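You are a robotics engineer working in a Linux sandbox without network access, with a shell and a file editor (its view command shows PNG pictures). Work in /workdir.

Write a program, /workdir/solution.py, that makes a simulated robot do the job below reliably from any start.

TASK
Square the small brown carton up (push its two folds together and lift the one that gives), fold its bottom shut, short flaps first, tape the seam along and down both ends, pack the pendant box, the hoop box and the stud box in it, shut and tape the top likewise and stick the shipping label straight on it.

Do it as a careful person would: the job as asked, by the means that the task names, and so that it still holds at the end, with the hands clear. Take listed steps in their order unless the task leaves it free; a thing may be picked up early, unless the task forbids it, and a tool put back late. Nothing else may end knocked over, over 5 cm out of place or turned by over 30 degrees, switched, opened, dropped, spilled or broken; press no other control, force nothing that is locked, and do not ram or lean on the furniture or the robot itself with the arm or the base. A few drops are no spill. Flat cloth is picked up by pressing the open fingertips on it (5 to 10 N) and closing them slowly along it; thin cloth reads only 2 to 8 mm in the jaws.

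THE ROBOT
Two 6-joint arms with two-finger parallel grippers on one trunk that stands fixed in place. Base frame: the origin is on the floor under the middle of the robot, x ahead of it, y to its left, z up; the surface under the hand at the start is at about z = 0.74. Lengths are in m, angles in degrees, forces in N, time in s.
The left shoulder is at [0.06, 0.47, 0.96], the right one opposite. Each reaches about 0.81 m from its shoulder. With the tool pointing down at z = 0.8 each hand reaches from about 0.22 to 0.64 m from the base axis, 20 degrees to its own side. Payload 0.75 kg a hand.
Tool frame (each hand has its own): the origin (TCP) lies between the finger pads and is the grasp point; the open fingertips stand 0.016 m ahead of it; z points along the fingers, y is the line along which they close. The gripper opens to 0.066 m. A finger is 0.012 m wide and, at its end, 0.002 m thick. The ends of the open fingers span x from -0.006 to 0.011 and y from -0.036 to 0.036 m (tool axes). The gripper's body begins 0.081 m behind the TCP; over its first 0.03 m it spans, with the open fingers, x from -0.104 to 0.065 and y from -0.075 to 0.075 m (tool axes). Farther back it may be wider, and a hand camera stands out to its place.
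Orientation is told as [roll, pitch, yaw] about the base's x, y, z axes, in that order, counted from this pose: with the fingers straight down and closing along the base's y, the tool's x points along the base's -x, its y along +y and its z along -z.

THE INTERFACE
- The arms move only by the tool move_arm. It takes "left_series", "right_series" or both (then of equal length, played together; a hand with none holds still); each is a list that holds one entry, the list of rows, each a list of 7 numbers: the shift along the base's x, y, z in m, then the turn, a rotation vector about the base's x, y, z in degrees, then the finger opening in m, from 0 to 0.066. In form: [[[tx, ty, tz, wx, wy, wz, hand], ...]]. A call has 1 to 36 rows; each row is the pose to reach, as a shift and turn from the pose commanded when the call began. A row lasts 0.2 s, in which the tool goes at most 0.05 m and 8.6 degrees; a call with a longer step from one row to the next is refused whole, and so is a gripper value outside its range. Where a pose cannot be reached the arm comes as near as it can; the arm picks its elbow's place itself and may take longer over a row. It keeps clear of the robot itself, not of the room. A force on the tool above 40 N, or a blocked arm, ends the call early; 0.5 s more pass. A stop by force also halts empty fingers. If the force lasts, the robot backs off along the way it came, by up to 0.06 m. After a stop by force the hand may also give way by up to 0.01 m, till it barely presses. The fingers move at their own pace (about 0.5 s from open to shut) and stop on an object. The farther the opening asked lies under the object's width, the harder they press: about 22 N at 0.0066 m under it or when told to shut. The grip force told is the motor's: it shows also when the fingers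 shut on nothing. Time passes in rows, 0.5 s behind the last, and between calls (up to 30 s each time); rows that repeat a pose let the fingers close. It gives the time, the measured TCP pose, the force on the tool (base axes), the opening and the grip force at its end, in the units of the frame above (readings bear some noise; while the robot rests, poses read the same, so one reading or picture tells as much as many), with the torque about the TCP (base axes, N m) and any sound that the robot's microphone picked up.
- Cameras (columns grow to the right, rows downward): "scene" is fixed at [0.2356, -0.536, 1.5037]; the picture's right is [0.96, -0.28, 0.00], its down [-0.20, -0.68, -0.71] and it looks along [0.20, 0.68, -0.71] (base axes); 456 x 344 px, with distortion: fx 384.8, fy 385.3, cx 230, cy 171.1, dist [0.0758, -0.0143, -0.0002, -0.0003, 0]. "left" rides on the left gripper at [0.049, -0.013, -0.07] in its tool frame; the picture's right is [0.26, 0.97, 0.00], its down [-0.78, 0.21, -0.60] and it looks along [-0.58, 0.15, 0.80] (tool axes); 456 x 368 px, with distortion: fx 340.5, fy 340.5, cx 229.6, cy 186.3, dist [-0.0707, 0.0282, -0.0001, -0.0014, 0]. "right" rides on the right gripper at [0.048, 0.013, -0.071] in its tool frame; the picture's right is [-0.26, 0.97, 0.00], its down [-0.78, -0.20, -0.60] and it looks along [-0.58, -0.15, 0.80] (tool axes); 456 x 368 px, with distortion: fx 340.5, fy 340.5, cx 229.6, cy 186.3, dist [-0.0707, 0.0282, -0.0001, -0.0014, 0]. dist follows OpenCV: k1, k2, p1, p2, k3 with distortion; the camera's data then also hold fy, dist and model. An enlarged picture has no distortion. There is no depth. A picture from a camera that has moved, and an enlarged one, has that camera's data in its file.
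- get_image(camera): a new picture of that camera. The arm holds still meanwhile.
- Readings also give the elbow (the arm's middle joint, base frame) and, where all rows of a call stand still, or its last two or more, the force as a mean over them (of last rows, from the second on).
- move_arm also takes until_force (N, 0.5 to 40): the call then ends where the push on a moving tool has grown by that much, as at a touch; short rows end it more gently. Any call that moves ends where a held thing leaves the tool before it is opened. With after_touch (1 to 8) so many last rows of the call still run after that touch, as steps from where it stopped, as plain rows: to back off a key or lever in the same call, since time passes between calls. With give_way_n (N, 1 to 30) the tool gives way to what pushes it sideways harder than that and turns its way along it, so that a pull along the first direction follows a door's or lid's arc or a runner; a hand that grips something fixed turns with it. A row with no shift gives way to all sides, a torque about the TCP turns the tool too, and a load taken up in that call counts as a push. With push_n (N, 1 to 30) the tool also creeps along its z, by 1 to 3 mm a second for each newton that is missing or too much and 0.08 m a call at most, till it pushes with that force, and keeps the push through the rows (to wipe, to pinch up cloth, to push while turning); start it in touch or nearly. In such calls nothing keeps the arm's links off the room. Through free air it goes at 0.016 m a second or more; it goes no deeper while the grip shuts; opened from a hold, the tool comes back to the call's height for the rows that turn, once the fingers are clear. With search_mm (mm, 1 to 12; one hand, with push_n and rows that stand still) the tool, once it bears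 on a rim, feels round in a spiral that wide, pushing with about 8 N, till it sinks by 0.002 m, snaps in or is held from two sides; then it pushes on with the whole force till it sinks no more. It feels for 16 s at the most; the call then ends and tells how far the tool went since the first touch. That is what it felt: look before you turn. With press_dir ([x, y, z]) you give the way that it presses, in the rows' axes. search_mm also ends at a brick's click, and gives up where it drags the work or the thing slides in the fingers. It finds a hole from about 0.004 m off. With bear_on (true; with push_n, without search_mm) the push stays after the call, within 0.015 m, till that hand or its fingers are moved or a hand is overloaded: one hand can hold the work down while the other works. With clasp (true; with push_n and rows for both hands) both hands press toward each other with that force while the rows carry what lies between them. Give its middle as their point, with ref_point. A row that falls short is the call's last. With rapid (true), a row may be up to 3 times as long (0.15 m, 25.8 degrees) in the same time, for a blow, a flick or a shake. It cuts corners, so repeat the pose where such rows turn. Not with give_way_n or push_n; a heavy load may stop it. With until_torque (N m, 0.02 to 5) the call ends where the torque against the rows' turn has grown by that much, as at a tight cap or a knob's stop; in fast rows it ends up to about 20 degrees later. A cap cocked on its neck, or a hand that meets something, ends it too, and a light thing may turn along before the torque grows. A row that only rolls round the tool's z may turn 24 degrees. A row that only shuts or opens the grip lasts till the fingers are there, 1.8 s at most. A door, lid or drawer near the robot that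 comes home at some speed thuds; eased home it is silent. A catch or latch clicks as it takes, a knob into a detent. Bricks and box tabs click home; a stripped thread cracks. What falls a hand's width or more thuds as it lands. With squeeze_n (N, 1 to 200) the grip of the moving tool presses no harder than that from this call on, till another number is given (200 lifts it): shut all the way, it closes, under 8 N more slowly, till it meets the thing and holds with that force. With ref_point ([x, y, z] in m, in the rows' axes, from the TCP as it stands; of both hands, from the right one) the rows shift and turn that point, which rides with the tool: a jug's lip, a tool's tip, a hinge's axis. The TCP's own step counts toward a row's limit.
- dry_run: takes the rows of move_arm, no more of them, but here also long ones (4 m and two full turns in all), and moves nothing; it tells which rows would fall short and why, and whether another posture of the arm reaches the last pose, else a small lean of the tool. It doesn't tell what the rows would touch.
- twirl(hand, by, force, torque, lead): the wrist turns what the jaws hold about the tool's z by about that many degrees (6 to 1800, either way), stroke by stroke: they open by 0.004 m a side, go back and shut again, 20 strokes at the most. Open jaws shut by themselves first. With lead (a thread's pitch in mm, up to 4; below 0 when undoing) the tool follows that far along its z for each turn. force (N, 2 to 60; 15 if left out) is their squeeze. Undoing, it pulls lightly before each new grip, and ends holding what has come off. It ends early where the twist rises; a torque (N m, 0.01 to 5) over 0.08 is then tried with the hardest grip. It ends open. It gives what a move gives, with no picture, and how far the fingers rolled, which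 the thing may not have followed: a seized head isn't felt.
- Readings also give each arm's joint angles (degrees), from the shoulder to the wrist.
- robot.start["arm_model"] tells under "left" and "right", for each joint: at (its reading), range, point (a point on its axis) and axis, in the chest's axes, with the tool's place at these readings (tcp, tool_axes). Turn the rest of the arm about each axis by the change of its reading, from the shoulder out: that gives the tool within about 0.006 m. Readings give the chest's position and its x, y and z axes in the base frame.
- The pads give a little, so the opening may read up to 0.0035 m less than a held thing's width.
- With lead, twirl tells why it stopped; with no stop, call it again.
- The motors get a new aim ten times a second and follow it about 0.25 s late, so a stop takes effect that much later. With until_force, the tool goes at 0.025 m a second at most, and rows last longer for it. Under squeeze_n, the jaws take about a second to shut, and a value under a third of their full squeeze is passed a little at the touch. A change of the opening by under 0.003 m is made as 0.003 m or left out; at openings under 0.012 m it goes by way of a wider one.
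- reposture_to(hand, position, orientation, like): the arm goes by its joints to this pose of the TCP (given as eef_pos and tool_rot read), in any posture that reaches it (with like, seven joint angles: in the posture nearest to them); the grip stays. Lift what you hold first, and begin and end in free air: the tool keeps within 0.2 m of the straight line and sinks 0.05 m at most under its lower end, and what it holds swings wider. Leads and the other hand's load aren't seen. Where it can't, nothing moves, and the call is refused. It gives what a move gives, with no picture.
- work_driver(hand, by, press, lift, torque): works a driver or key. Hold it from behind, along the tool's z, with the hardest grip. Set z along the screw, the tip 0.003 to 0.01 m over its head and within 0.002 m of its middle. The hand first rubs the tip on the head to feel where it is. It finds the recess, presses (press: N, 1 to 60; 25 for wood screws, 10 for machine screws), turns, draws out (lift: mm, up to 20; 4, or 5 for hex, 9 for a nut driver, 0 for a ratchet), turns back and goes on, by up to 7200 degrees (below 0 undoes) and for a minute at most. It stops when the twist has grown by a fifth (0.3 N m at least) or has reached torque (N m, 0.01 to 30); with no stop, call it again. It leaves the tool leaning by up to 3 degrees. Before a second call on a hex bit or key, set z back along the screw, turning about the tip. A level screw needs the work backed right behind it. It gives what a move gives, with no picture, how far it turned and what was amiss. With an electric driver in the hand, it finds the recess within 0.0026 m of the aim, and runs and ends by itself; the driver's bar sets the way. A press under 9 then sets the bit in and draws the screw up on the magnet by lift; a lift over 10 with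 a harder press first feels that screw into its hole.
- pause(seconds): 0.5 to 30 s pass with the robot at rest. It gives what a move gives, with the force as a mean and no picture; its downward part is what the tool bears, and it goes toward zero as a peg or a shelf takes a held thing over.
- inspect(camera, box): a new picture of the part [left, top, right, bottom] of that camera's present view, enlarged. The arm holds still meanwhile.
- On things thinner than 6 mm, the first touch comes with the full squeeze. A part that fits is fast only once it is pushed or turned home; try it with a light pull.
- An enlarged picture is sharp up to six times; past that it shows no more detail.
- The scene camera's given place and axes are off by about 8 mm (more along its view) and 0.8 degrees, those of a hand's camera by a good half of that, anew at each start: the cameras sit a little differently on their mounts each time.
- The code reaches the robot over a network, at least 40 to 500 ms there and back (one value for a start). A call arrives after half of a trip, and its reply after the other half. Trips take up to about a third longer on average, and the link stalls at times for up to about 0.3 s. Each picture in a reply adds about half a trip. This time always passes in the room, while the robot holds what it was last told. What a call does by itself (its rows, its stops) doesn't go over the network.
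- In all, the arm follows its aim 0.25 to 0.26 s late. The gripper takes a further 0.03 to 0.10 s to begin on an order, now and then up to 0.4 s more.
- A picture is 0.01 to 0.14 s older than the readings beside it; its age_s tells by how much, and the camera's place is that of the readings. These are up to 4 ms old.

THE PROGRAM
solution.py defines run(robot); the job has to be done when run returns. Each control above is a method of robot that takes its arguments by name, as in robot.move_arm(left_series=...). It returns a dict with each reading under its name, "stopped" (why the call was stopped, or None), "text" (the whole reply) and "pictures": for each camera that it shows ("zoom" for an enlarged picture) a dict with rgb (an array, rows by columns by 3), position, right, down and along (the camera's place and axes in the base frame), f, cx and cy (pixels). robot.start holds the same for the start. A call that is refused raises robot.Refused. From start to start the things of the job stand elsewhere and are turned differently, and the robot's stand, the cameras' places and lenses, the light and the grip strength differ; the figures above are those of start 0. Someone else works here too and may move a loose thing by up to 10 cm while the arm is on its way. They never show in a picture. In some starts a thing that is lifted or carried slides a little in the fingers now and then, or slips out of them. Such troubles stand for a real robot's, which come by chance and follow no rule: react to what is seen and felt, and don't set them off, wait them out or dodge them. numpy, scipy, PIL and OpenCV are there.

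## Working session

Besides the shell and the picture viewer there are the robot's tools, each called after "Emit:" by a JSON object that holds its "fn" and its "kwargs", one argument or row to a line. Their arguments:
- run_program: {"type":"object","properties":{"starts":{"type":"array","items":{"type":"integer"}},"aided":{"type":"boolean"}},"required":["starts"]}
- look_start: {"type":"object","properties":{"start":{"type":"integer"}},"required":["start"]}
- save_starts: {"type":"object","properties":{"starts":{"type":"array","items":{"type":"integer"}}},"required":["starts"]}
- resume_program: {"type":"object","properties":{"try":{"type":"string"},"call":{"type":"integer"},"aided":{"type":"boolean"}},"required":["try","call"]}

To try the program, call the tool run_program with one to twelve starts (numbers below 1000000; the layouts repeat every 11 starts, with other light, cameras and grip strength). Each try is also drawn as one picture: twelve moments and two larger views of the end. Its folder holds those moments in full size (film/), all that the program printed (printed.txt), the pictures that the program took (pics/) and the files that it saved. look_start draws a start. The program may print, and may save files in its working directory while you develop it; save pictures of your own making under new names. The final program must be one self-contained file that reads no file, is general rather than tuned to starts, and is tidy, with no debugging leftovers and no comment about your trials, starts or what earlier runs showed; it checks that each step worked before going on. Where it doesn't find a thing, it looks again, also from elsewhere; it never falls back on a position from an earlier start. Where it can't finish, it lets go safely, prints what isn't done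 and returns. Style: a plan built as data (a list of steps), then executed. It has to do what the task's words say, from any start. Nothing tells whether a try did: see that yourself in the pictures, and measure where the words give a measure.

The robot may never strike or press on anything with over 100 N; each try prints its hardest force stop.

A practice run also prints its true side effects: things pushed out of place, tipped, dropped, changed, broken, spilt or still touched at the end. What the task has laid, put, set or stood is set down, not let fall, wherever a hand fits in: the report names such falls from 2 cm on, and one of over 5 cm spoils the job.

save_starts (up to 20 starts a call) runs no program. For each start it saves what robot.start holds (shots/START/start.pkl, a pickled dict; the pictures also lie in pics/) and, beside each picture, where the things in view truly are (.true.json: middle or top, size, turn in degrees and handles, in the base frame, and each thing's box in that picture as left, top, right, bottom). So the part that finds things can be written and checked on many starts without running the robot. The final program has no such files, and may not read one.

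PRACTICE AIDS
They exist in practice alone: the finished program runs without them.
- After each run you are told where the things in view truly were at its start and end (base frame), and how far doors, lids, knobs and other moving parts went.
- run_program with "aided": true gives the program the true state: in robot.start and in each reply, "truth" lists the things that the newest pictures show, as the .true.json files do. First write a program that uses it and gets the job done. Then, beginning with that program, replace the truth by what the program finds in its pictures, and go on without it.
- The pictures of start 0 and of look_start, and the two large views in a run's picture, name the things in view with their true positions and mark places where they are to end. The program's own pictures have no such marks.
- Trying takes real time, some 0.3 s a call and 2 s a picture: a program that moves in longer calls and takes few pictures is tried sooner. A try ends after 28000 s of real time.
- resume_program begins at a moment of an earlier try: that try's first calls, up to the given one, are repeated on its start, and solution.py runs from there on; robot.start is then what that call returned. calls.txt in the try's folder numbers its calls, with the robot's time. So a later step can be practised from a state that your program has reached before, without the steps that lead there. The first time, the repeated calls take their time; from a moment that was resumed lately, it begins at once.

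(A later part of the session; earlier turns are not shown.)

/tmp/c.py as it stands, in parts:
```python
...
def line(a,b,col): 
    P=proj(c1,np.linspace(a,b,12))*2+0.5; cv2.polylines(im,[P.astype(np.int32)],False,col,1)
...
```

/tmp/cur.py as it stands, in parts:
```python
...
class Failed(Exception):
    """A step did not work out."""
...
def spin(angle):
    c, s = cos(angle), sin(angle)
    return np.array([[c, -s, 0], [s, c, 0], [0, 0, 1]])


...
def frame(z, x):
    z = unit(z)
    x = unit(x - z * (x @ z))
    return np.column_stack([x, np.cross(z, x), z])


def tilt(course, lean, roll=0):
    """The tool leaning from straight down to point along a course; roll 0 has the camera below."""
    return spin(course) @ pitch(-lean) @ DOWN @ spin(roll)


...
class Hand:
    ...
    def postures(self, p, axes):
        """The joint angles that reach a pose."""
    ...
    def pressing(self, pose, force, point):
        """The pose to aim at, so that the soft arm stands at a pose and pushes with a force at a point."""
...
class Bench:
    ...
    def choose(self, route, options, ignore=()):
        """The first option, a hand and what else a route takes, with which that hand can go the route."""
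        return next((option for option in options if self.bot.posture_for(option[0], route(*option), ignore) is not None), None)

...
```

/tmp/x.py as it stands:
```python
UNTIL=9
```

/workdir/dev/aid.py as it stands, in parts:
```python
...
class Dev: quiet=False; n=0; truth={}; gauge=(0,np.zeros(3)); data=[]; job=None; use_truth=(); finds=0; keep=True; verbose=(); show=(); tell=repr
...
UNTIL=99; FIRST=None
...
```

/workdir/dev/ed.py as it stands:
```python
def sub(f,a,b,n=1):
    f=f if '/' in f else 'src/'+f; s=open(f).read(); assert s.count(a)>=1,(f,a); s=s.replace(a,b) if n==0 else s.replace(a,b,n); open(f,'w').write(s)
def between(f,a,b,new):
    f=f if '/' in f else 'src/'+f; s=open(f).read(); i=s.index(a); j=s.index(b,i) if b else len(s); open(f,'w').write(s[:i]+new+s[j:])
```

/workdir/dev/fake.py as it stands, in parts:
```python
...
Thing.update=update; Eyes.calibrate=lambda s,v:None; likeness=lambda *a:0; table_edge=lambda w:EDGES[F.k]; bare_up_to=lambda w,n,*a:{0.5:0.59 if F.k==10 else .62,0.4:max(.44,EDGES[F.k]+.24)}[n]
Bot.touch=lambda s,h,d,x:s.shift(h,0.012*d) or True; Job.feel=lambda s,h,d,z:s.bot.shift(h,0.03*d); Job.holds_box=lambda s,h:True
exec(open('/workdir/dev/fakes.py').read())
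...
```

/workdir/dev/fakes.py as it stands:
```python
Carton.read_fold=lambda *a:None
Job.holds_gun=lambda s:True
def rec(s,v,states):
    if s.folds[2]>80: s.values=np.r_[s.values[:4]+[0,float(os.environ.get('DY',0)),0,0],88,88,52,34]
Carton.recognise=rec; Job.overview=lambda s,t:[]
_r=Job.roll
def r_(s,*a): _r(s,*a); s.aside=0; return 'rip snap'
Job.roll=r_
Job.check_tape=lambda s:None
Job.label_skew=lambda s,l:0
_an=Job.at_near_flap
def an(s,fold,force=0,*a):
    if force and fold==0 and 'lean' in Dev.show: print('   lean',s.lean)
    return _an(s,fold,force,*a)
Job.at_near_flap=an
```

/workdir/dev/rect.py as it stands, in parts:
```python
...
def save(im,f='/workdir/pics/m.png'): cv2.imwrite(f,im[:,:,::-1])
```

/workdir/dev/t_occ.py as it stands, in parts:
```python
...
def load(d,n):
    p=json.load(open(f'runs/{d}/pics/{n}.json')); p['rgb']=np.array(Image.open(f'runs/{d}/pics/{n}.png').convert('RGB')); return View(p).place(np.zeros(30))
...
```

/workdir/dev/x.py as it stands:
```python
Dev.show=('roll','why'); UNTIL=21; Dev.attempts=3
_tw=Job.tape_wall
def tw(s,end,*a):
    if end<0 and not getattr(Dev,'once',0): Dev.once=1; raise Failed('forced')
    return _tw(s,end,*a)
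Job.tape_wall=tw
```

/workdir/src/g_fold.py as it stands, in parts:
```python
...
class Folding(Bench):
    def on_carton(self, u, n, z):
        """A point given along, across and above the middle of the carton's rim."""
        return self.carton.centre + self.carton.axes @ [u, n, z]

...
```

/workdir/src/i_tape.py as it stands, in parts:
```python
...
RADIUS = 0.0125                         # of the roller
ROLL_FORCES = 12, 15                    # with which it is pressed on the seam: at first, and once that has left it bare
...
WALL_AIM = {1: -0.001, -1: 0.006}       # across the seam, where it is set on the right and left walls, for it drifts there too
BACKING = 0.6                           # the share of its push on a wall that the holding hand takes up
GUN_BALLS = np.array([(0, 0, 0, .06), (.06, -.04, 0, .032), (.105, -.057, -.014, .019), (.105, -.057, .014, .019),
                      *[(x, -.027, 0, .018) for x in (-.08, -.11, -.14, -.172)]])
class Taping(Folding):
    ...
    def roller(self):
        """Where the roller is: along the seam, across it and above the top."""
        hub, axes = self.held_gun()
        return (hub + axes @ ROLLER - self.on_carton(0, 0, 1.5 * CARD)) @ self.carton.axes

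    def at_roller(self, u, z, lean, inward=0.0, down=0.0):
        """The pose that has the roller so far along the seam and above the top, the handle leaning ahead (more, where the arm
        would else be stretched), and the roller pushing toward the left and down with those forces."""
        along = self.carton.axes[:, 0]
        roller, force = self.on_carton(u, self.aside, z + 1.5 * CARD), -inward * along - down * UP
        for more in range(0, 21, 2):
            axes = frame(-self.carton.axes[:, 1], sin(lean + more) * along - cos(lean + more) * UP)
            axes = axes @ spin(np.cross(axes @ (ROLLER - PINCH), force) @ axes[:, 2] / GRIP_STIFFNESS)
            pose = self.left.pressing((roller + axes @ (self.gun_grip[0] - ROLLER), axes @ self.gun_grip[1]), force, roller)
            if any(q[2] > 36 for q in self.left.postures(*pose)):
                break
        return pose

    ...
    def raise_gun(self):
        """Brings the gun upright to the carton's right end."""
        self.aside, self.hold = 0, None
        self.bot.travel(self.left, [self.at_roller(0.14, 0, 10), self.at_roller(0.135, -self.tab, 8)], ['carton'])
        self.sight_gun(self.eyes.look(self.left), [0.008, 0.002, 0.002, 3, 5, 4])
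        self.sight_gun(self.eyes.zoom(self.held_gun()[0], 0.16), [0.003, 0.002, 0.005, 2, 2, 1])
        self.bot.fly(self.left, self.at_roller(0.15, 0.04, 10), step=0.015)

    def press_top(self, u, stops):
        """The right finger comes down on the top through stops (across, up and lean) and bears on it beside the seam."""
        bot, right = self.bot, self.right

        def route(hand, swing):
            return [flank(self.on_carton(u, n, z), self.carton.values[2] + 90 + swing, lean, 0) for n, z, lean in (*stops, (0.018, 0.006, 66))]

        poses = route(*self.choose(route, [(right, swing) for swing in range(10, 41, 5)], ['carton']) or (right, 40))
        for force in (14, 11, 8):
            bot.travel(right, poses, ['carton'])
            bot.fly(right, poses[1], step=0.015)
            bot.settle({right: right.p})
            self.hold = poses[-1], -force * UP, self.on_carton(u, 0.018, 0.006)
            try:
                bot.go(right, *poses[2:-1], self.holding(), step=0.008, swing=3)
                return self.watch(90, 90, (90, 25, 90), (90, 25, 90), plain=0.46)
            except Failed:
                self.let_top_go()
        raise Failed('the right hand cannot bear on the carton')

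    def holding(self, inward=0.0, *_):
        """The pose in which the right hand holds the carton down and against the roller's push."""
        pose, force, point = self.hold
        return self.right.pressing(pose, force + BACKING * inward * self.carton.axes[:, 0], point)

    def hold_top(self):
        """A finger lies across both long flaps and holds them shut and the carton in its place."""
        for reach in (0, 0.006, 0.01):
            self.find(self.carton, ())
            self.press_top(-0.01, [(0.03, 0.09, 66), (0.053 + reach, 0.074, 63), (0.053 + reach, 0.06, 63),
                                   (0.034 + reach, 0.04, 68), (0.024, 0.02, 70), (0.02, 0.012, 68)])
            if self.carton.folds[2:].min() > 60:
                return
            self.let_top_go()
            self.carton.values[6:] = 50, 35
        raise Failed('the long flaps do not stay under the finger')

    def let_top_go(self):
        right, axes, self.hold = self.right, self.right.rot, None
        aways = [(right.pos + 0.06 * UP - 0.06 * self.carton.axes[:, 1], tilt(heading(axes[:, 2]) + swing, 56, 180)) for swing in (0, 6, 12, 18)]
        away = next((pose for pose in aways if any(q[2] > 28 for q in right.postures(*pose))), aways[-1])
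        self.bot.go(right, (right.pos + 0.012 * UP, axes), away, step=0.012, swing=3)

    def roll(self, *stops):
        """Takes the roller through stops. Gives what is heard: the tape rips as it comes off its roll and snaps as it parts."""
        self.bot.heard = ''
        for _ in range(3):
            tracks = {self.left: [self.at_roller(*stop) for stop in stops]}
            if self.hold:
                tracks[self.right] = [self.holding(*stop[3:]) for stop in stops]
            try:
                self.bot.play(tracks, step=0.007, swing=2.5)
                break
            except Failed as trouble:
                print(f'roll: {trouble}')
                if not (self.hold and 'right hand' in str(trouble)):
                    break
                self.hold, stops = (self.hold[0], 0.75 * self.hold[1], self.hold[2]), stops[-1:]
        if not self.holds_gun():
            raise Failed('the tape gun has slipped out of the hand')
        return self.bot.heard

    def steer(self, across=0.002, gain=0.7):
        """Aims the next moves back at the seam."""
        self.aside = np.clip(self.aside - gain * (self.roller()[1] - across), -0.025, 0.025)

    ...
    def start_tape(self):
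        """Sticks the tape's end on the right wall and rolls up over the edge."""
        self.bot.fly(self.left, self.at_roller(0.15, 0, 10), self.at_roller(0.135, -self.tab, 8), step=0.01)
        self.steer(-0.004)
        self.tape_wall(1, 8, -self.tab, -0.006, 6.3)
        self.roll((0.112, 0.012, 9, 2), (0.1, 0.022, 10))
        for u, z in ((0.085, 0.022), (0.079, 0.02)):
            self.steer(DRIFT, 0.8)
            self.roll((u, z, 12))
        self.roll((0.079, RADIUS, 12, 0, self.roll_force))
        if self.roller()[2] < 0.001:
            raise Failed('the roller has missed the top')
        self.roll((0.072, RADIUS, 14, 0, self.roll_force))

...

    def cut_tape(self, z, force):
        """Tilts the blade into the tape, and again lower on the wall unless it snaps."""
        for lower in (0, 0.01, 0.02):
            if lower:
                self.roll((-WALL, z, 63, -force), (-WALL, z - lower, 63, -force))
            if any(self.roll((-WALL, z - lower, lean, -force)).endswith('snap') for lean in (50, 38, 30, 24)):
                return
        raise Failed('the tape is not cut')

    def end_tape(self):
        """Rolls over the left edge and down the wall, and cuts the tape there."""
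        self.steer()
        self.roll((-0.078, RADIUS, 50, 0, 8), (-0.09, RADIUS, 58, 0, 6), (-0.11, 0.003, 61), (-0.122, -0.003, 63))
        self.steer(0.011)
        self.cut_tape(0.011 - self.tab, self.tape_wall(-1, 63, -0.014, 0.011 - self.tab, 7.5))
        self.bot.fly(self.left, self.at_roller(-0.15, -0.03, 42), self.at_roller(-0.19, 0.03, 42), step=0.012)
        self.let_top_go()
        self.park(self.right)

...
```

```bash
cd /workdir; sed -i 's/^Bot.touch=lambda/_ro=Job.roller; Job.roller=lambda s:np.maximum(_ro(s),[-9,-9,.002])\nBot.touch=lambda/' dev/fake.py; cat > dev/t_comp.py <<'E'
import sys,glob,pickle; import numpy as np
for f in sorted(glob.glob('/workdir/src/[a-y]_*.py')): exec(compile(open(f).read(),f,'exec'))
np.set_printoptions(precision=2,suppress=True,linewidth=190)
class R: start=pickle.load(open(sorted(glob.glob('shots/*/start.pkl'))[0],'rb'))
B=Bot(R); A=spin(-102)
def comp(h,q,lever):
    p,ax=h.fk(q); pt=p+ax@lever
    J=np.array([(pp+a@lever-pt)*1000 for pp,a in map(h.fk,q+np.degrees(np.eye(6)/1000))])@A
    C=J.T@np.diag(1/STIFFNESS)@J*1000
    print(h.side,q.round(),'point',pt.round(3)); print('J^T (u,n,z)\n',J.T); print('C mm/N\n',C); print('friction per joint in mm (u,n,z)\n',(J*np.radians(LAG)[:,None]*1000).T)
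comp(B.right,np.array([74.4,61.5,37.4,-65.5,72.3,-93.4]),np.array([0,0,.016]))
place,axes=np.array([-.084,-.026,-.002]),tilt(0,51,180)
for u,z,lean in ((-.116,-.014,63),(.116,-.04,8)):
    al=A[:,0]; G=frame(-A[:,1],sin(lean)*al-cos(lean)*UP); r=np.array([.403,.122,.908])+A@[u,0,z]
    p,Rm=r+G@(place-ROLLER),G@axes
    for q in B.left.postures(p,Rm): comp(B.left,q,(r-p)@Rm)
E
python3 dev/t_comp.py
```

```text
right [ 74.  62.  37. -66.  72. -93.] point [0.41 0.1  0.91]
J^T (u,n,z)
 [[-0.23  0.05  0.14  0.02  0.21  0.  ]
 [-0.63 -0.   -0.01 -0.09  0.05  0.  ]
 [ 0.   -0.64 -0.35 -0.18  0.    0.  ]]
C mm/N
 [[ 1.95  2.74 -0.36]
 [ 2.74  7.35  0.36]
 [-0.36  0.36  2.53]]
friction per joint in mm (u,n,z)
 [[-0.99  0.6   1.35  0.09  0.66  0.  ]
 [-2.74 -0.04 -0.08 -0.33  0.15  0.  ]
 [ 0.   -7.6  -3.34 -0.71  0.02  0.  ]]
left [-14.   3. 123.  81.  65. -49.] point [0.43 0.23 0.89]
J^T (u,n,z)
 [[ 0.41  0.03  0.16  0.06  0.21  0.07]
 [-0.15 -0.06 -0.33  0.24 -0.21 -0.03]
 [ 0.   -0.3  -0.22  0.26  0.19  0.1 ]]
C mm/N
 [[ 4.67 -2.14  1.73]
 [-2.14  3.04  0.53]
 [ 1.73  0.53  3.58]]
friction per joint in mm (u,n,z)
 [[ 1.78  0.35  1.54  0.25  0.66  0.45]
 [-0.67 -0.7  -3.12  0.92 -0.67 -0.16]
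 [ 0.   -3.53 -2.15  0.99  0.59  0.61]]
left [-14.   3. 123. -99. -65. 131.] point [0.43 0.23 0.89]
J^T (u,n,z)
 [[ 0.41  0.03  0.16  0.06 -0.21  0.07]
 [-0.15 -0.06 -0.33  0.24  0.21 -0.03]
 [ 0.   -0.3  -0.22  0.26 -0.19  0.1 ]]
C mm/N
 [[ 4.67 -2.14  1.73]
 [-2.14  3.04  0.53]
 [ 1.73  0.53  3.58]]
friction per joint in mm (u,n,z)
 [[ 1.78  0.35  1.54  0.25 -0.66  0.45]
 [-0.67 -0.7  -3.12  0.92  0.67 -0.16]
 [ 0.   -3.53 -2.15  0.99 -0.59  0.61]]
left [ 65.  22.  68. -29.  62.  63.] point [0.38 0.01 0.87]
J^T (u,n,z)
 [[ 0.41 -0.07 -0.28  0.21 -0.3   0.12]
 [-0.39 -0.06 -0.21 -0.28 -0.18 -0.03]
 [ 0.   -0.55 -0.39 -0.09 -0.08 -0.  ]]
C mm/N
 [[ 7.69 -3.05  0.57]
 [-3.05  5.19  1.22]
 [ 0.57  1.22  1.87]]
friction per joint in mm (u,n,z)
 [[ 1.78 -0.87 -2.65  0.81 -0.95  0.76]
 [-1.68 -0.67 -2.04 -1.06 -0.56 -0.16]
 [ 0.   -6.57 -3.71 -0.34 -0.24 -0.03]]
left [  65.   22.   68.  151.  -62. -117.] point [0.38 0.01 0.87]
J^T (u,n,z)
 [[ 0.41 -0.07 -0.28  0.21  0.3   0.12]
 [-0.39 -0.06 -0.21 -0.28  0.18 -0.03]
 [ 0.   -0.55 -0.39 -0.09  0.08 -0.  ]]
C mm/N
 [[ 7.69 -3.05  0.57]
 [-3.05  5.19  1.22]
 [ 0.57  1.22  1.87]]
friction per joint in mm (u,n,z)
 [[ 1.78 -0.87 -2.65  0.81  0.95  0.76]
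 [-1.68 -0.67 -2.04 -1.06  0.56 -0.16]
 [ 0.   -6.57 -3.71 -0.34  0.24 -0.03]]
```

```bash
cd /workdir; ls runs/127_start1008/pics | grep png | tr '\n' ' ' | sed 's/.png//g; s/_zoom//g'
```

```text
498_scene 506 516_left 524_left 525 528 541 545 547 550 552 554 556 558 560 562 566 568 570 577 578_right 582 583_scene 597 602 610_left 617_left 618 621 633 637 640 642 644 646 648 650 652 654 658 660 662 669 670_right 673 675 677 679 682 684 686 688 690 706 708 709_left 
```

```bash
cd /workdir; cat > dev/crop.py <<'E'
import sys,json,numpy as np; from PIL import Image, ImageDraw
# crop.py run x y z radius names...
d=sys.argv[1]; P=np.array(sys.argv[2:5],float); r=float(sys.argv[5]); N=sys.argv[6:]; S=280
im=Image.new('RGB',(S*min(len(N),4),S*((len(N)+3)//4)))
for k,n in enumerate(N):
    n=n if '_' in n else n+'_zoom'
    p=json.load(open(f'runs/{d}/pics/{n}.json')); v=P-p['position']; z=v@p['along']; u,w=p['cx']+p['f']*(v@p['right'])/z,p['cy']+p['f']*(v@p['down'])/z; h=p['f']*r/z
    i=Image.open(f'runs/{d}/pics/{n}.png').convert('RGB').transform((S,S),Image.EXTENT,(u-h,w-h,u+h,w+h),Image.BICUBIC); D=ImageDraw.Draw(i); D.text((3,3),n,fill=(255,255,0))
    for g in range(0,S,S//7): D.line((g,0,g,S),fill=(0,255,255) if g==120 else (90,120,120)) if g in(120,160) else 0; D.line((0,g,S,g),fill=(90,120,120)) if g in(120,160) else 0
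    im.paste(i,(k%4*S,k//4*S))
im.save('pics/m.png')
E
python3 dev/crop.py 127_start1008 0.41 0.125 0.91 0.07 547 550 552 556 675 677 679 682
```

```text
(no output)
```

View /workdir/pics/m.png

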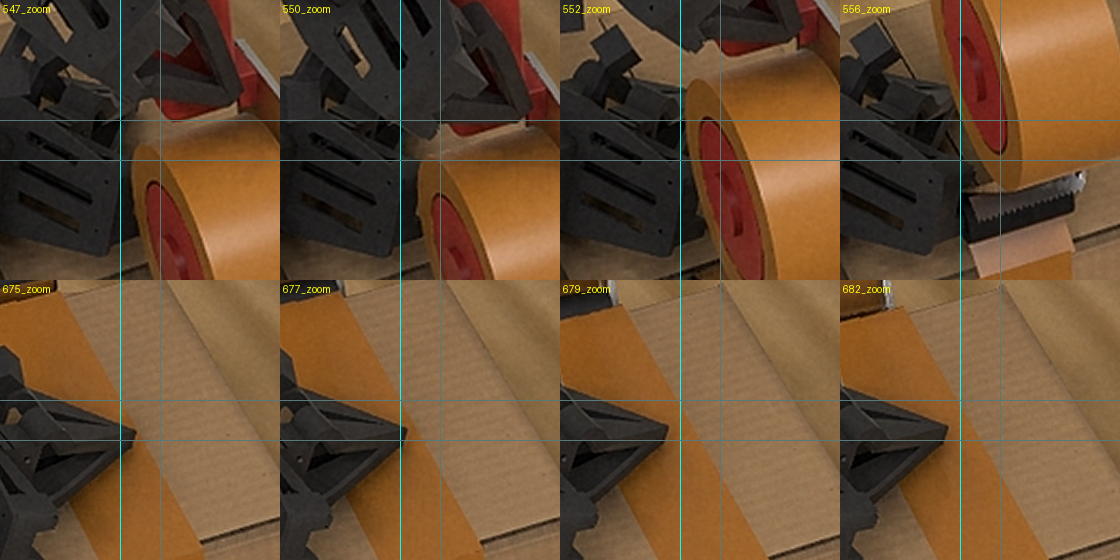

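```bash
cd /workdir
cat > /tmp/e.py <<'E'
exec(open('dev/ed.py').read())
f='src/i_tape.py'
between(f,'BACKING = ','GUN_BALLS','')
between(f,'    def holding(','    def hold_top','')
sub(f,'self.holding(), step','right.pressing(*self.hold), step')
sub(f,'[self.holding(*stop[3:]) for stop in stops]','[self.right.pressing(*self.hold)]')
sub(f,'for force in (14, 11, 8):','for force in (20, 15, 10):')
sub(f,'''        poses = route(*self.choose(route, [(right, swing) for swing in range(10, 41, 5)], ['carton']) or (right, 40))
''','''        bent = [(right, swing) for swing in range(10, 41, 5) if any(q[2] > 36 for q in right.postures(*route(right, swing)[-1][:2]))]
        poses = route(*self.choose(route, bent, ['carton']) or (right, 40))
''')
sub(f,'-0.006, 6.3)','-0.006, 5.6)')
sub(f,'self.tab, 7.5))','self.tab, 6.6))')
sub(f,'self.on_carton(u, self.aside, z + 1.5 * CARD)','self.on_carton(u, self.aside, z + self.above + 1.5 * CARD)')
sub(f,'self.aside, self.hold = 0, None','self.aside, self.above, self.hold = 0, 0, None')
between(f,'        self.roll((0.079, RADIUS, 12','    def cut_tape','''        for u, lean in ((0.079, 12), (0.072, 14)):
            self.tape_top(u, lean)

    def tape_top(self, u, lean):
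        """Rolls along the top, and notes at what height the roller seems to lie on it."""
        heard = self.roll((u, RADIUS, lean, 0, self.roll_force))
        self.above = self.roller()[2] - RADIUS
        if self.above < -0.011:
            raise Failed('the roller is not on the top')
        return heard

    def run_tape(self):
        """Rolls along the seam, and the right hand takes hold again behind the gun."""
        self.let_top_go()
        for u, lean in ((0.035, 18), (-0.015, 24), (-0.07, 38)):
            self.steer(gain=0.5)
            if 'rip' not in self.tape_top(u, lean):
                self.roll_force = ROLL_FORCES[1]
                raise Failed('no tape comes off the roll')
        self.press_top(0.025, [(0, 0.06, 66), (0.018, 0.025, 66)])

''')
E
python3 /tmp/e.py; cat > dev/x.py <<'E'
Dev.show=('roll','why'); UNTIL=21; Dev.attempts=3
E
sed -i 's/^_ro=Job.roller.*/_ro=Job.roller; Job.roller=lambda s:np.r_[_ro(s)[:2],RADIUS]/' dev/fake.py; (python3 dev/fake.py 3 | tail -3) & python3 dev/fake.py 10 | tail -3; wait
```

```text
   run_tape {'let_top_go:145 arms 15-7': -4, 'let_top_go:145 arms 14-7': 4}
END t 0
   calls 299 rows 806 pics 65 17s
   run_tape {'let_top_go:145 arms 15-7': -4, 'let_top_go:145 arms 14-7': 4}
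END t 0
   calls 292 rows 801 pics 66 19s
```

Emit:
{"fn": "run_program", "kwargs": {
  "starts": [1006,1008,1010,1011,63,62],
  "aided": true
}}

```text
start 1006: the program ran to its end; ended at 667 s after 463 calls; force stops 0; side effects: none; picture: runs/128_start1006/film.png
truly, at the start (base frame, m): pendant box middle [0.284, -0.09, 0.757], turned -120.0 degrees; small brown carton inside top [0.28, 0.275, 0.818], turned -90.0 degrees; hoop box middle [0.411, -0.108, 0.757], turned -145.0 degrees; stud box middle [0.503, 0.13, 0.757], turned 129.0 degrees; shipping label middle [0.513, -0.05, 0.815], turned -90.0 degrees; small brown carton left top flap middle [0.4, 0.3, 0.748], turned to 0.0 degrees (shut 90.0, open 0.0); small brown carton front top flap middle [0.404, 0.275, 0.742], turned to 0.0 degrees (shut 90.0, open 0.0); small brown carton left wall middle [0.32, 0.3, 0.748], turned to 2.0 degrees (shut 90.0, open 0.0); small brown carton back top flap middle [0.404, 0.125, 0.751], turned to 0.0 degrees (shut 90.0, open 0.0); small brown carton back wall middle [0.32, 0.125, 0.751], turned to 178.0 degrees (shut 90.0, open 0.0); small brown carton left bottom flap middle [0.24, 0.3, 0.748], turned to 0.0 degrees (shut 90.0, open 0.0); small brown carton right top flap middle [0.4, 0.1, 0.744], turned to -0.0 degrees (shut 90.0, open 0.0); small brown carton right wall middle [0.32, 0.1, 0.744], turned to 2.0 degrees (shut 90.0, open 0.0); small brown carton back bottom flap middle [0.236, 0.125, 0.751], turned to 0.0 degrees (shut 90.0, open 0.0); label feeder middle [0.551, -0.05, 0.777], turned -90.0 degrees; red tape gun middle [0.354, 0.504, 0.769], turned 10.0 degrees
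truly, at the end (base frame, m): small brown carton middle [0.328, 0.126, 0.861], turned -101.0 degrees; pendant box middle [0.295, -0.596, 0.757], turned -89.0 degrees; small brown carton inside top [0.403, 0.112, 0.901], turned -101.0 degrees; hoop box middle [0.293, -0.487, 0.757], turned -89.0 degrees; stud box middle [0.294, -0.381, 0.757], turned -90.0 degrees; shipping label middle [0.513, -0.05, 0.815], turned -90.0 degrees; red tape gun middle [0.356, 0.511, 0.769], turned 16.0 degrees; small brown carton front bottom flap middle [0.366, 0.12, 0.907], turned to 90.1 degrees (shut 90.0, open 0.0); hook bar middle [0.447, -0.52, 0.748], turned -90.0 degrees; small brown carton front top flap middle [0.328, 0.126, 0.778], turned to 0.7 degrees (shut 90.0, open 0.0); small brown carton back bottom flap middle [0.441, 0.104, 0.907], turned to 90.3 degrees (shut 90.0, open 0.0)
truly, parts that move: small brown carton left top flap turns from 90 (shut) to 0 (open) degrees: 0 at the start, 0 to 0 on the way, 0 at the end; small brown carton front top flap turns from 90 (shut) to 0 (open) degrees: 0 at the start, -0.8 to 2.8 on the way, 0.7 at the end; small brown carton left wall turns from 90 (shut) to 0 (open) degrees: 2 at the start, 2 to 135 on the way, 89.4 at the end; small brown carton back top flap turns from 90 (shut) to 0 (open) degrees: 0 at the start, -0.9 to 3.3 on the way, 1.2 at the end; small brown carton back wall turns from 90 (shut) to 0 (open) degrees: 178 at the start, 45 to 178 on the way, 90.6 at the end; small brown carton left bottom flap turns from 90 (shut) to 0 (open) degrees: 0 at the start, 0 to 94.8 on the way, 90 at the end; small brown carton right top flap turns from 90 (shut) to 0 (open) degrees: -0 at the start, -0 to -0 on the way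, -0 at the end; small brown carton right wall turns from 90 (shut) to 0 (open) degrees: 2 at the start, 2 to 135 on the way, 89.4 at the end
END t 667

start 1008: the program ran to its end; ended at 728 s after 493 calls; force stops 0; side effects: none; picture: runs/128_start1008/film.png
truly, at the start (base frame, m): pendant box middle [0.26, -0.044, 0.757], turned 0.0 degrees; small brown carton inside top [0.33, 0.275, 0.818], turned -90.0 degrees; hoop box middle [0.549, 0.082, 0.757], turned -180.0 degrees; stud box middle [0.413, -0.146, 0.757], turned 34.0 degrees; shipping label middle [0.563, -0.05, 0.815], turned -90.0 degrees; small brown carton left wall middle [0.37, 0.3, 0.748], turned to 2.0 degrees (shut 90.0, open 0.0); small brown carton left bottom flap middle [0.29, 0.3, 0.748], turned to 0.0 degrees (shut 90.0, open 0.0); small brown carton left top flap middle [0.45, 0.3, 0.748], turned to 0.0 degrees (shut 90.0, open 0.0); small brown carton front bottom flap middle [0.286, 0.275, 0.742], turned to 0.0 degrees (shut 90.0, open 0.0); small brown carton front top flap middle [0.454, 0.275, 0.742], turned to 0.0 degrees (shut 90.0, open 0.0); red tape gun middle [0.404, 0.504, 0.769], turned 10.0 degrees; small brown carton back wall middle [0.37, 0.125, 0.751], turned to 178.0 degrees (shut 90.0, open 0.0); hook bar middle [0.497, -0.52, 0.748], turned -90.0 degrees; small brown carton back bottom flap middle [0.286, 0.125, 0.751], turned to 0.0 degrees (shut 90.0, open 0.0); small brown carton back top flap middle [0.454, 0.125, 0.751], turned to 0.0 degrees (shut 90.0, open 0.0); rack foot middle [0.605, -0.52, 0.859], turned -90.0 degrees
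truly, at the end (base frame, m): small brown carton middle [0.318, 0.144, 0.861], turned -100.0 degrees; small brown carton inside top [0.393, 0.131, 0.901], turned -100.0 degrees; hoop box middle [0.288, -0.376, 0.757], turned 91.0 degrees; stud box middle [0.289, -0.591, 0.757], turned 92.0 degrees; shipping label middle [0.563, -0.05, 0.815], turned -90.0 degrees; red tape gun middle [0.415, 0.496, 0.769], turned 20.0 degrees; small brown carton left wall middle [0.411, 0.23, 0.861], turned to 89.5 degrees (shut 90.0, open 0.0); small brown carton left bottom flap middle [0.404, 0.193, 0.903], turned to 90.0 degrees (shut 90.0, open 0.0); small brown carton front bottom flap middle [0.355, 0.138, 0.907], turned to 89.8 degrees (shut 90.0, open 0.0); small brown carton front top flap middle [0.318, 0.144, 0.778], turned to 0.9 degrees (shut 90.0, open 0.0); small brown carton back bottom flap middle [0.431, 0.123, 0.907], turned to 90.3 degrees (shut 90.0, open 0.0); hook bar middle [0.497, -0.52, 0.748], turned -90.0 degrees; small brown carton right bottom flap middle [0.382, 0.068, 0.903], turned to 90.0 degrees (shut 90.0, open 0.0)
truly, parts that move: small brown carton left wall turns from 90 (shut) to 0 (open) degrees: 2 at the start, 2 to 135 on the way, 89.5 at the end; small brown carton left bottom flap turns from 90 (shut) to 0 (open) degrees: 0 at the start, 0 to 96.7 on the way, 90 at the end; small brown carton left top flap turns from 90 (shut) to 0 (open) degrees: 0 at the start, 0 to 0 on the way, 0 at the end; small brown carton front bottom flap turns from 90 (shut) to 0 (open) degrees: 0 at the start, -1.5 to 90.3 on the way, 89.8 at the end; small brown carton front top flap turns from 90 (shut) to 0 (open) degrees: 0 at the start, -0.4 to 5.9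 on the way, 0.9 at the end; small brown carton back wall turns from 90 (shut) to 0 (open) degrees: 178 at the start, 45 to 178 on the way, 90.5 at the end; small brown carton back bottom flap turns from 90 (shut) to 0 (open) degrees: 0 at the start, 0 to 90.3 on the way, 90.3 at the end; small brown carton back top flap turns from 90 (shut) to 0 (open) degrees: 0 at the start, -2.2 to 1.5 on the way, 0.8 at the end
END t 728

start 1010: the program ran to its end; ended at 1023 s after 614 calls; force stops 0; side effects: none; picture: runs/128_start1010/film.png
truly, at the start (base frame, m): pendant box middle [0.392, 0.043, 0.757], turned -158.0 degrees; small brown carton inside top [0.349, 0.346, 0.819], turned -92.0 degrees; hoop box middle [0.363, -0.093, 0.757], turned 152.0 degrees; stud box middle [0.539, -0.011, 0.757], turned 48.0 degrees; shipping label middle [0.658, 0.084, 0.815], turned -90.0 degrees; small brown carton left wall middle [0.389, 0.37, 0.748], turned to 2.0 degrees (shut 90.0, open 0.0); small brown carton left bottom flap middle [0.309, 0.372, 0.748], turned to 0.0 degrees (shut 90.0, open 0.0); small brown carton left top flap middle [0.469, 0.368, 0.748], turned to 0.0 degrees (shut 90.0, open 0.0); small brown carton front bottom flap middle [0.305, 0.347, 0.742], turned to -0.0 degrees (shut 90.0, open 0.0); small brown carton front top flap middle [0.472, 0.342, 0.742], turned to -0.0 degrees (shut 90.0, open 0.0); red tape gun middle [0.454, 0.604, 0.769], turned 10.0 degrees; small brown carton right wall middle [0.384, 0.17, 0.744], turned to 2.0 degrees (shut 90.0, open 0.0); small brown carton back wall middle [0.385, 0.195, 0.751], turned to 178.0 degrees (shut 90.0, open 0.0); small brown carton back bottom flap middle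 [0.301, 0.197, 0.751], turned to 0.0 degrees (shut 90.0, open 0.0); small brown carton right top flap middle [0.464, 0.168, 0.744], turned to -0.0 degrees (shut 90.0, open 0.0); small brown carton back top flap middle [0.468, 0.193, 0.751], turned to 0.0 degrees (shut 90.0, open 0.0)
truly, at the end (base frame, m): small brown carton middle [0.333, 0.131, 0.861], turned -101.0 degrees; pendant box middle [0.322, -0.495, 0.757], turned -92.0 degrees; small brown carton inside top [0.408, 0.116, 0.901], turned -101.0 degrees; hoop box middle [0.322, -0.601, 0.757], turned 89.0 degrees; stud box middle [0.323, -0.387, 0.757], turned 89.0 degrees; shipping label middle [0.658, 0.084, 0.815], turned -90.0 degrees; small brown carton left wall middle [0.428, 0.215, 0.861], turned to 89.4 degrees (shut 90.0, open 0.0); small brown carton left bottom flap middle [0.42, 0.178, 0.903], turned to 90.0 degrees (shut 90.0, open 0.0); red tape gun middle [0.467, 0.598, 0.769], turned 2.0 degrees; small brown carton front bottom flap middle [0.37, 0.123, 0.907], turned to 90.1 degrees (shut 90.0, open 0.0); small brown carton front top flap middle [0.333, 0.131, 0.778], turned to 0.8 degrees (shut 90.0, open 0.0); small brown carton back bottom flap middle [0.446, 0.107, 0.907], turned to 90.3 degrees (shut 90.0, open 0.0); small brown carton right bottom flap middle [0.396, 0.053, 0.903], turned to 90.0 degrees (shut 90.0, open 0.0)
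truly, parts that move: small brown carton left wall turns from 90 (shut) to 0 (open) degrees: 2 at the start, 2 to 135 on the way, 89.4 at the end; small brown carton left bottom flap turns from 90 (shut) to 0 (open) degrees: 0 at the start, 0 to 96.2 on the way, 90 at the end; small brown carton left top flap turns from 90 (shut) to 0 (open) degrees: 0 at the start, 0 to 0 on the way, 0 at the end; small brown carton front bottom flap turns from 90 (shut) to 0 (open) degrees: -0 at the start, -0.3 to 90.3 on the way, 90.1 at the end; small brown carton front top flap turns from 90 (shut) to 0 (open) degrees: -0 at the start, -2.1 to 3.3 on the way, 0.8 at the end; small brown carton right wall turns from 90 (shut) to 0 (open) degrees: 2 at the start, 2 to 135 on the way, 89.4 at the end; small brown carton back wall turns from 90 (shut) to 0 (open) degrees: 178 at the start, 45 to 178 on the way, 90.6 at the end; small brown carton back bottom flap turns from 90 (shut) to 0 (open) degrees: 0 at the start, -0.6 to 90.3 on the way, 90.3 at the end
RETRY 424 ('start_tape',) Failed('the roller is not on the top') i:195 i:202
RETRY 493 ('hold_top',) Failed('reposture_to is refused: it found no way there; nothing moved') i:133 i:118 a:374 a:416 a:430 a:430 a:430 a:424 a:274
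END t 1022

start 1011: the program ran to its end; ended at 848 s after 478 calls; force stops 0; side effects: none; picture: runs/128_start1011/film.png
truly, at the start (base frame, m): pendant box middle [0.347, 0.066, 0.757], turned 19.0 degrees; small brown carton inside top [0.286, 0.181, 0.819], turned 8.0 degrees; hoop box middle [0.242, -0.11, 0.757], turned -96.0 degrees; stud box middle [0.395, -0.042, 0.757], turned -25.0 degrees; shipping label middle [0.57, -0.018, 0.815], turned -106.0 degrees; small brown carton back wall middle [0.428, 0.241, 0.751], turned to 178.0 degrees (shut 90.0, open 0.0); small brown carton left wall middle [0.255, 0.216, 0.748], turned to 2.0 degrees (shut 90.0, open 0.0); small brown carton back top flap middle [0.416, 0.324, 0.751], turned to 0.0 degrees (shut 90.0, open 0.0); small brown carton back bottom flap middle [0.44, 0.159, 0.751], turned to 0.0 degrees (shut 90.0, open 0.0); black fan pendant middle [0.455, -0.315, 0.77], turned -90.0 degrees; small brown carton left top flap middle [0.244, 0.295, 0.748], turned to 0.0 degrees (shut 90.0, open 0.0); small brown carton left bottom flap middle [0.266, 0.137, 0.748], turned to 0.0 degrees (shut 90.0, open 0.0); small brown carton front bottom flap middle [0.292, 0.137, 0.742], turned to -0.0 degrees (shut 90.0, open 0.0); gold fan pendant middle [0.491, -0.315, 0.77], turned -90.0 degrees; label feeder middle [0.607, -0.029, 0.777], turned -106.0 degrees; copper fan pendant middle [0.527, -0.315, 0.77], turned -90.0 degrees
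truly, at the end (base frame, m): small brown carton middle [0.332, 0.146, 0.861], turned -99.0 degrees; pendant box middle [0.289, -0.38, 0.757], turned 89.0 degrees; hoop box middle [0.284, -0.602, 0.757], turned -90.0 degrees; stud box middle [0.285, -0.491, 0.757], turned -90.0 degrees; red tape gun middle [0.359, 0.514, 0.769], turned 16.0 degrees; small brown carton front bottom flap middle [0.37, 0.14, 0.907], turned to 90.3 degrees (shut 90.0, open 0.0); small brown carton left top flap middle [0.424, 0.231, 0.782], turned to 0.0 degrees (shut 90.0, open 0.0); hook bar middle [0.447, -0.52, 0.748], turned -90.0 degrees; small brown carton back bottom flap middle [0.445, 0.121, 0.907], turned to 90.3 degrees (shut 90.0, open 0.0)
truly, parts that move: small brown carton back wall turns from 90 (shut) to 0 (open) degrees: 178 at the start, 45 to 178 on the way, 92.5 at the end; small brown carton left wall turns from 90 (shut) to 0 (open) degrees: 2 at the start, 2 to 135 on the way, 87.5 at the end; small brown carton back top flap turns from 90 (shut) to 0 (open) degrees: 0 at the start, -0.7 to 4.7 on the way, 1 at the end; small brown carton back bottom flap turns from 90 (shut) to 0 (open) degrees: 0 at the start, 0 to 90.3 on the way, 90.3 at the end; small brown carton left top flap turns from 90 (shut) to 0 (open) degrees: 0 at the start, 0 to 0 on the way, 0 at the end; small brown carton left bottom flap turns from 90 (shut) to 0 (open) degrees: 0 at the start, 0 to 95.9 on the way, 90 at the end; small brown carton front bottom flap turns from 90 (shut) to 0 (open) degrees: -0 at the start, -0 to 90.3 on the way, 90.3 at the end; small brown carton front top flap turns from 90 (shut) to 0 (open) degrees: -0 at the start, -2.4 to 4.6 on the way, 1.4 at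 the end
END t 848

start 63: the program ran to its end; ended at 637 s after 468 calls; force stops 0; side effects: none; picture: runs/128_start63/film.png
truly, at the start (base frame, m): small brown carton middle [0.394, 0.352, 0.742], turned -97.0 degrees; pendant box middle [0.268, 0.061, 0.757], turned 78.0 degrees; small brown carton inside top [0.355, 0.357, 0.818], turned -97.0 degrees; hoop box middle [0.376, -0.038, 0.757], turned 11.0 degrees; stud box middle [0.581, 0.184, 0.757], turned -147.0 degrees; shipping label middle [0.581, 0.043, 0.815], turned -86.0 degrees; small brown carton right bottom flap middle [0.295, 0.188, 0.744], turned to -0.0 degrees (shut 90.0, open 0.0); small brown carton left bottom flap middle [0.318, 0.386, 0.748], turned to 0.0 degrees (shut 90.0, open 0.0); small brown carton front bottom flap middle [0.311, 0.362, 0.742], turned to 0.0 degrees (shut 90.0, open 0.0); small brown carton right wall middle [0.374, 0.178, 0.744], turned to 2.0 degrees (shut 90.0, open 0.0); small brown carton left wall middle [0.397, 0.377, 0.748], turned to 2.0 degrees (shut 90.0, open 0.0); small brown carton back bottom flap middle [0.294, 0.213, 0.751], turned to 0.0 degrees (shut 90.0, open 0.0); small brown carton back wall middle [0.377, 0.203, 0.751], turned to 178.0 degrees (shut 90.0, open 0.0); small brown carton right top flap middle [0.453, 0.169, 0.744], turned to -0.0 degrees (shut 90.0, open 0.0); small brown carton left top flap middle [0.477, 0.368, 0.748], turned to 0.0 degrees (shut 90.0, open 0.0); small brown carton front top flap middle [0.478, 0.342, 0.742], turned to 0.0 degrees (shut 90.0, open 0.0)
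truly, at the end (base frame, m): small brown carton middle [0.325, 0.136, 0.861], turned -101.0 degrees; small brown carton inside top [0.4, 0.122, 0.901], turned -101.0 degrees; hoop box middle [0.297, -0.598, 0.757], turned 91.0 degrees; stud box middle [0.295, -0.38, 0.757], turned -90.0 degrees; shipping label middle [0.581, 0.043, 0.815], turned -86.0 degrees; small brown carton left bottom flap middle [0.411, 0.184, 0.903], turned to 90.0 degrees (shut 90.0, open 0.0); red tape gun middle [0.416, 0.655, 0.769], turned 8.0 degrees; small brown carton front bottom flap middle [0.362, 0.129, 0.907], turned to 90.3 degrees (shut 90.0, open 0.0); small brown carton back bottom flap middle [0.438, 0.113, 0.907], turned to 90.3 degrees (shut 90.0, open 0.0)
truly, parts that move: small brown carton right bottom flap turns from 90 (shut) to 0 (open) degrees: -0 at the start, -0 to 94.6 on the way, 90 at the end; small brown carton left bottom flap turns from 90 (shut) to 0 (open) degrees: 0 at the start, 0 to 94.5 on the way, 90 at the end; small brown carton front bottom flap turns from 90 (shut) to 0 (open) degrees: 0 at the start, -1.5 to 90.3 on the way, 90.3 at the end; small brown carton right wall turns from 90 (shut) to 0 (open) degrees: 2 at the start, 2 to 135 on the way, 89.5 at the end; small brown carton left wall turns from 90 (shut) to 0 (open) degrees: 2 at the start, 2 to 135 on the way, 89.5 at the end; small brown carton back bottom flap turns from 90 (shut) to 0 (open) degrees: 0 at the start, -1.2 to 90.3 on the way, 90.3 at the end; small brown carton back wall turns from 90 (shut) to 0 (open) degrees: 178 at the start, 45 to 178 on the way, 90.5 at the end; small brown carton right top flap turns from 90 (shut) to 0 (open) degrees: -0 at the start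, -0 to -0 on the way, -0 at the end
END t 637

start 62: the program ran to its end; ended at 619 s after 449 calls; force stops 0; side effects: none; picture: runs/128_start62/film.png
truly, at the start (base frame, m): pendant box middle [0.26, -0.044, 0.757], turned 0.0 degrees; small brown carton inside top [0.33, 0.275, 0.818], turned -90.0 degrees; hoop box middle [0.549, 0.082, 0.757], turned -180.0 degrees; stud box middle [0.413, -0.146, 0.757], turned 34.0 degrees; shipping label middle [0.563, -0.05, 0.815], turned -90.0 degrees; small brown carton left wall middle [0.37, 0.3, 0.748], turned to 2.0 degrees (shut 90.0, open 0.0); small brown carton left top flap middle [0.45, 0.3, 0.748], turned to 0.0 degrees (shut 90.0, open 0.0); small brown carton left bottom flap middle [0.29, 0.3, 0.748], turned to 0.0 degrees (shut 90.0, open 0.0); small brown carton front top flap middle [0.454, 0.275, 0.742], turned to 0.0 degrees (shut 90.0, open 0.0); small brown carton front bottom flap middle [0.286, 0.275, 0.742], turned to 0.0 degrees (shut 90.0, open 0.0); small brown carton back wall middle [0.37, 0.125, 0.751], turned to 178.0 degrees (shut 90.0, open 0.0); small brown carton back top flap middle [0.454, 0.125, 0.751], turned to 0.0 degrees (shut 90.0, open 0.0); small brown carton back bottom flap middle [0.286, 0.125, 0.751], turned to 0.0 degrees (shut 90.0, open 0.0); small brown carton right wall middle [0.37, 0.1, 0.744], turned to 2.0 degrees (shut 90.0, open 0.0); small brown carton right top flap middle [0.45, 0.1, 0.744], turned to -0.0 degrees (shut 90.0, open 0.0); small brown carton right bottom flap middle [0.29, 0.1, 0.744], turned to -0.0 degrees (shut 90.0, open 0.0)
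truly, at the end (base frame, m): small brown carton middle [0.316, 0.142, 0.861], turned -102.0 degrees; small brown carton inside top [0.391, 0.126, 0.901], turned -102.0 degrees; stud box middle [0.293, -0.595, 0.757], turned 92.0 degrees; shipping label middle [0.563, -0.05, 0.815], turned -90.0 degrees; red tape gun middle [0.412, 0.499, 0.769], turned 19.0 degrees; small brown carton left wall middle [0.412, 0.223, 0.861], turned to 87.4 degrees (shut 90.0, open 0.0); small brown carton front bottom flap middle [0.354, 0.134, 0.907], turned to 90.1 degrees (shut 90.0, open 0.0); small brown carton front top flap middle [0.317, 0.142, 0.778], turned to 1.3 degrees (shut 90.0, open 0.0); small brown carton back bottom flap middle [0.428, 0.112, 0.907], turned to 90.3 degrees (shut 90.0, open 0.0); hook bar middle [0.497, -0.52, 0.748], turned -90.0 degrees
truly, parts that move: small brown carton left wall turns from 90 (shut) to 0 (open) degrees: 2 at the start, 2 to 135 on the way, 87.4 at the end; small brown carton left top flap turns from 90 (shut) to 0 (open) degrees: 0 at the start, 0 to 0 on the way, 0 at the end; small brown carton left bottom flap turns from 90 (shut) to 0 (open) degrees: 0 at the start, 0 to 97.1 on the way, 90 at the end; small brown carton front top flap turns from 90 (shut) to 0 (open) degrees: 0 at the start, -1.1 to 3.5 on the way, 1.3 at the end; small brown carton front bottom flap turns from 90 (shut) to 0 (open) degrees: 0 at the start, 0 to 90.3 on the way, 90.1 at the end; small brown carton back wall turns from 90 (shut) to 0 (open) degrees: 178 at the start, 45 to 178 on the way, 92.6 at the end; small brown carton back top flap turns from 90 (shut) to 0 (open) degrees: 0 at the start, -1.3 to 3.9 on the way, 0.6 at the end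; small brown carton back bottom flap turns from 90 (shut) to 0 (open) degrees: 0 at the start, 0 to 90.3 on the way, 90.3 at the end
END t 619
```

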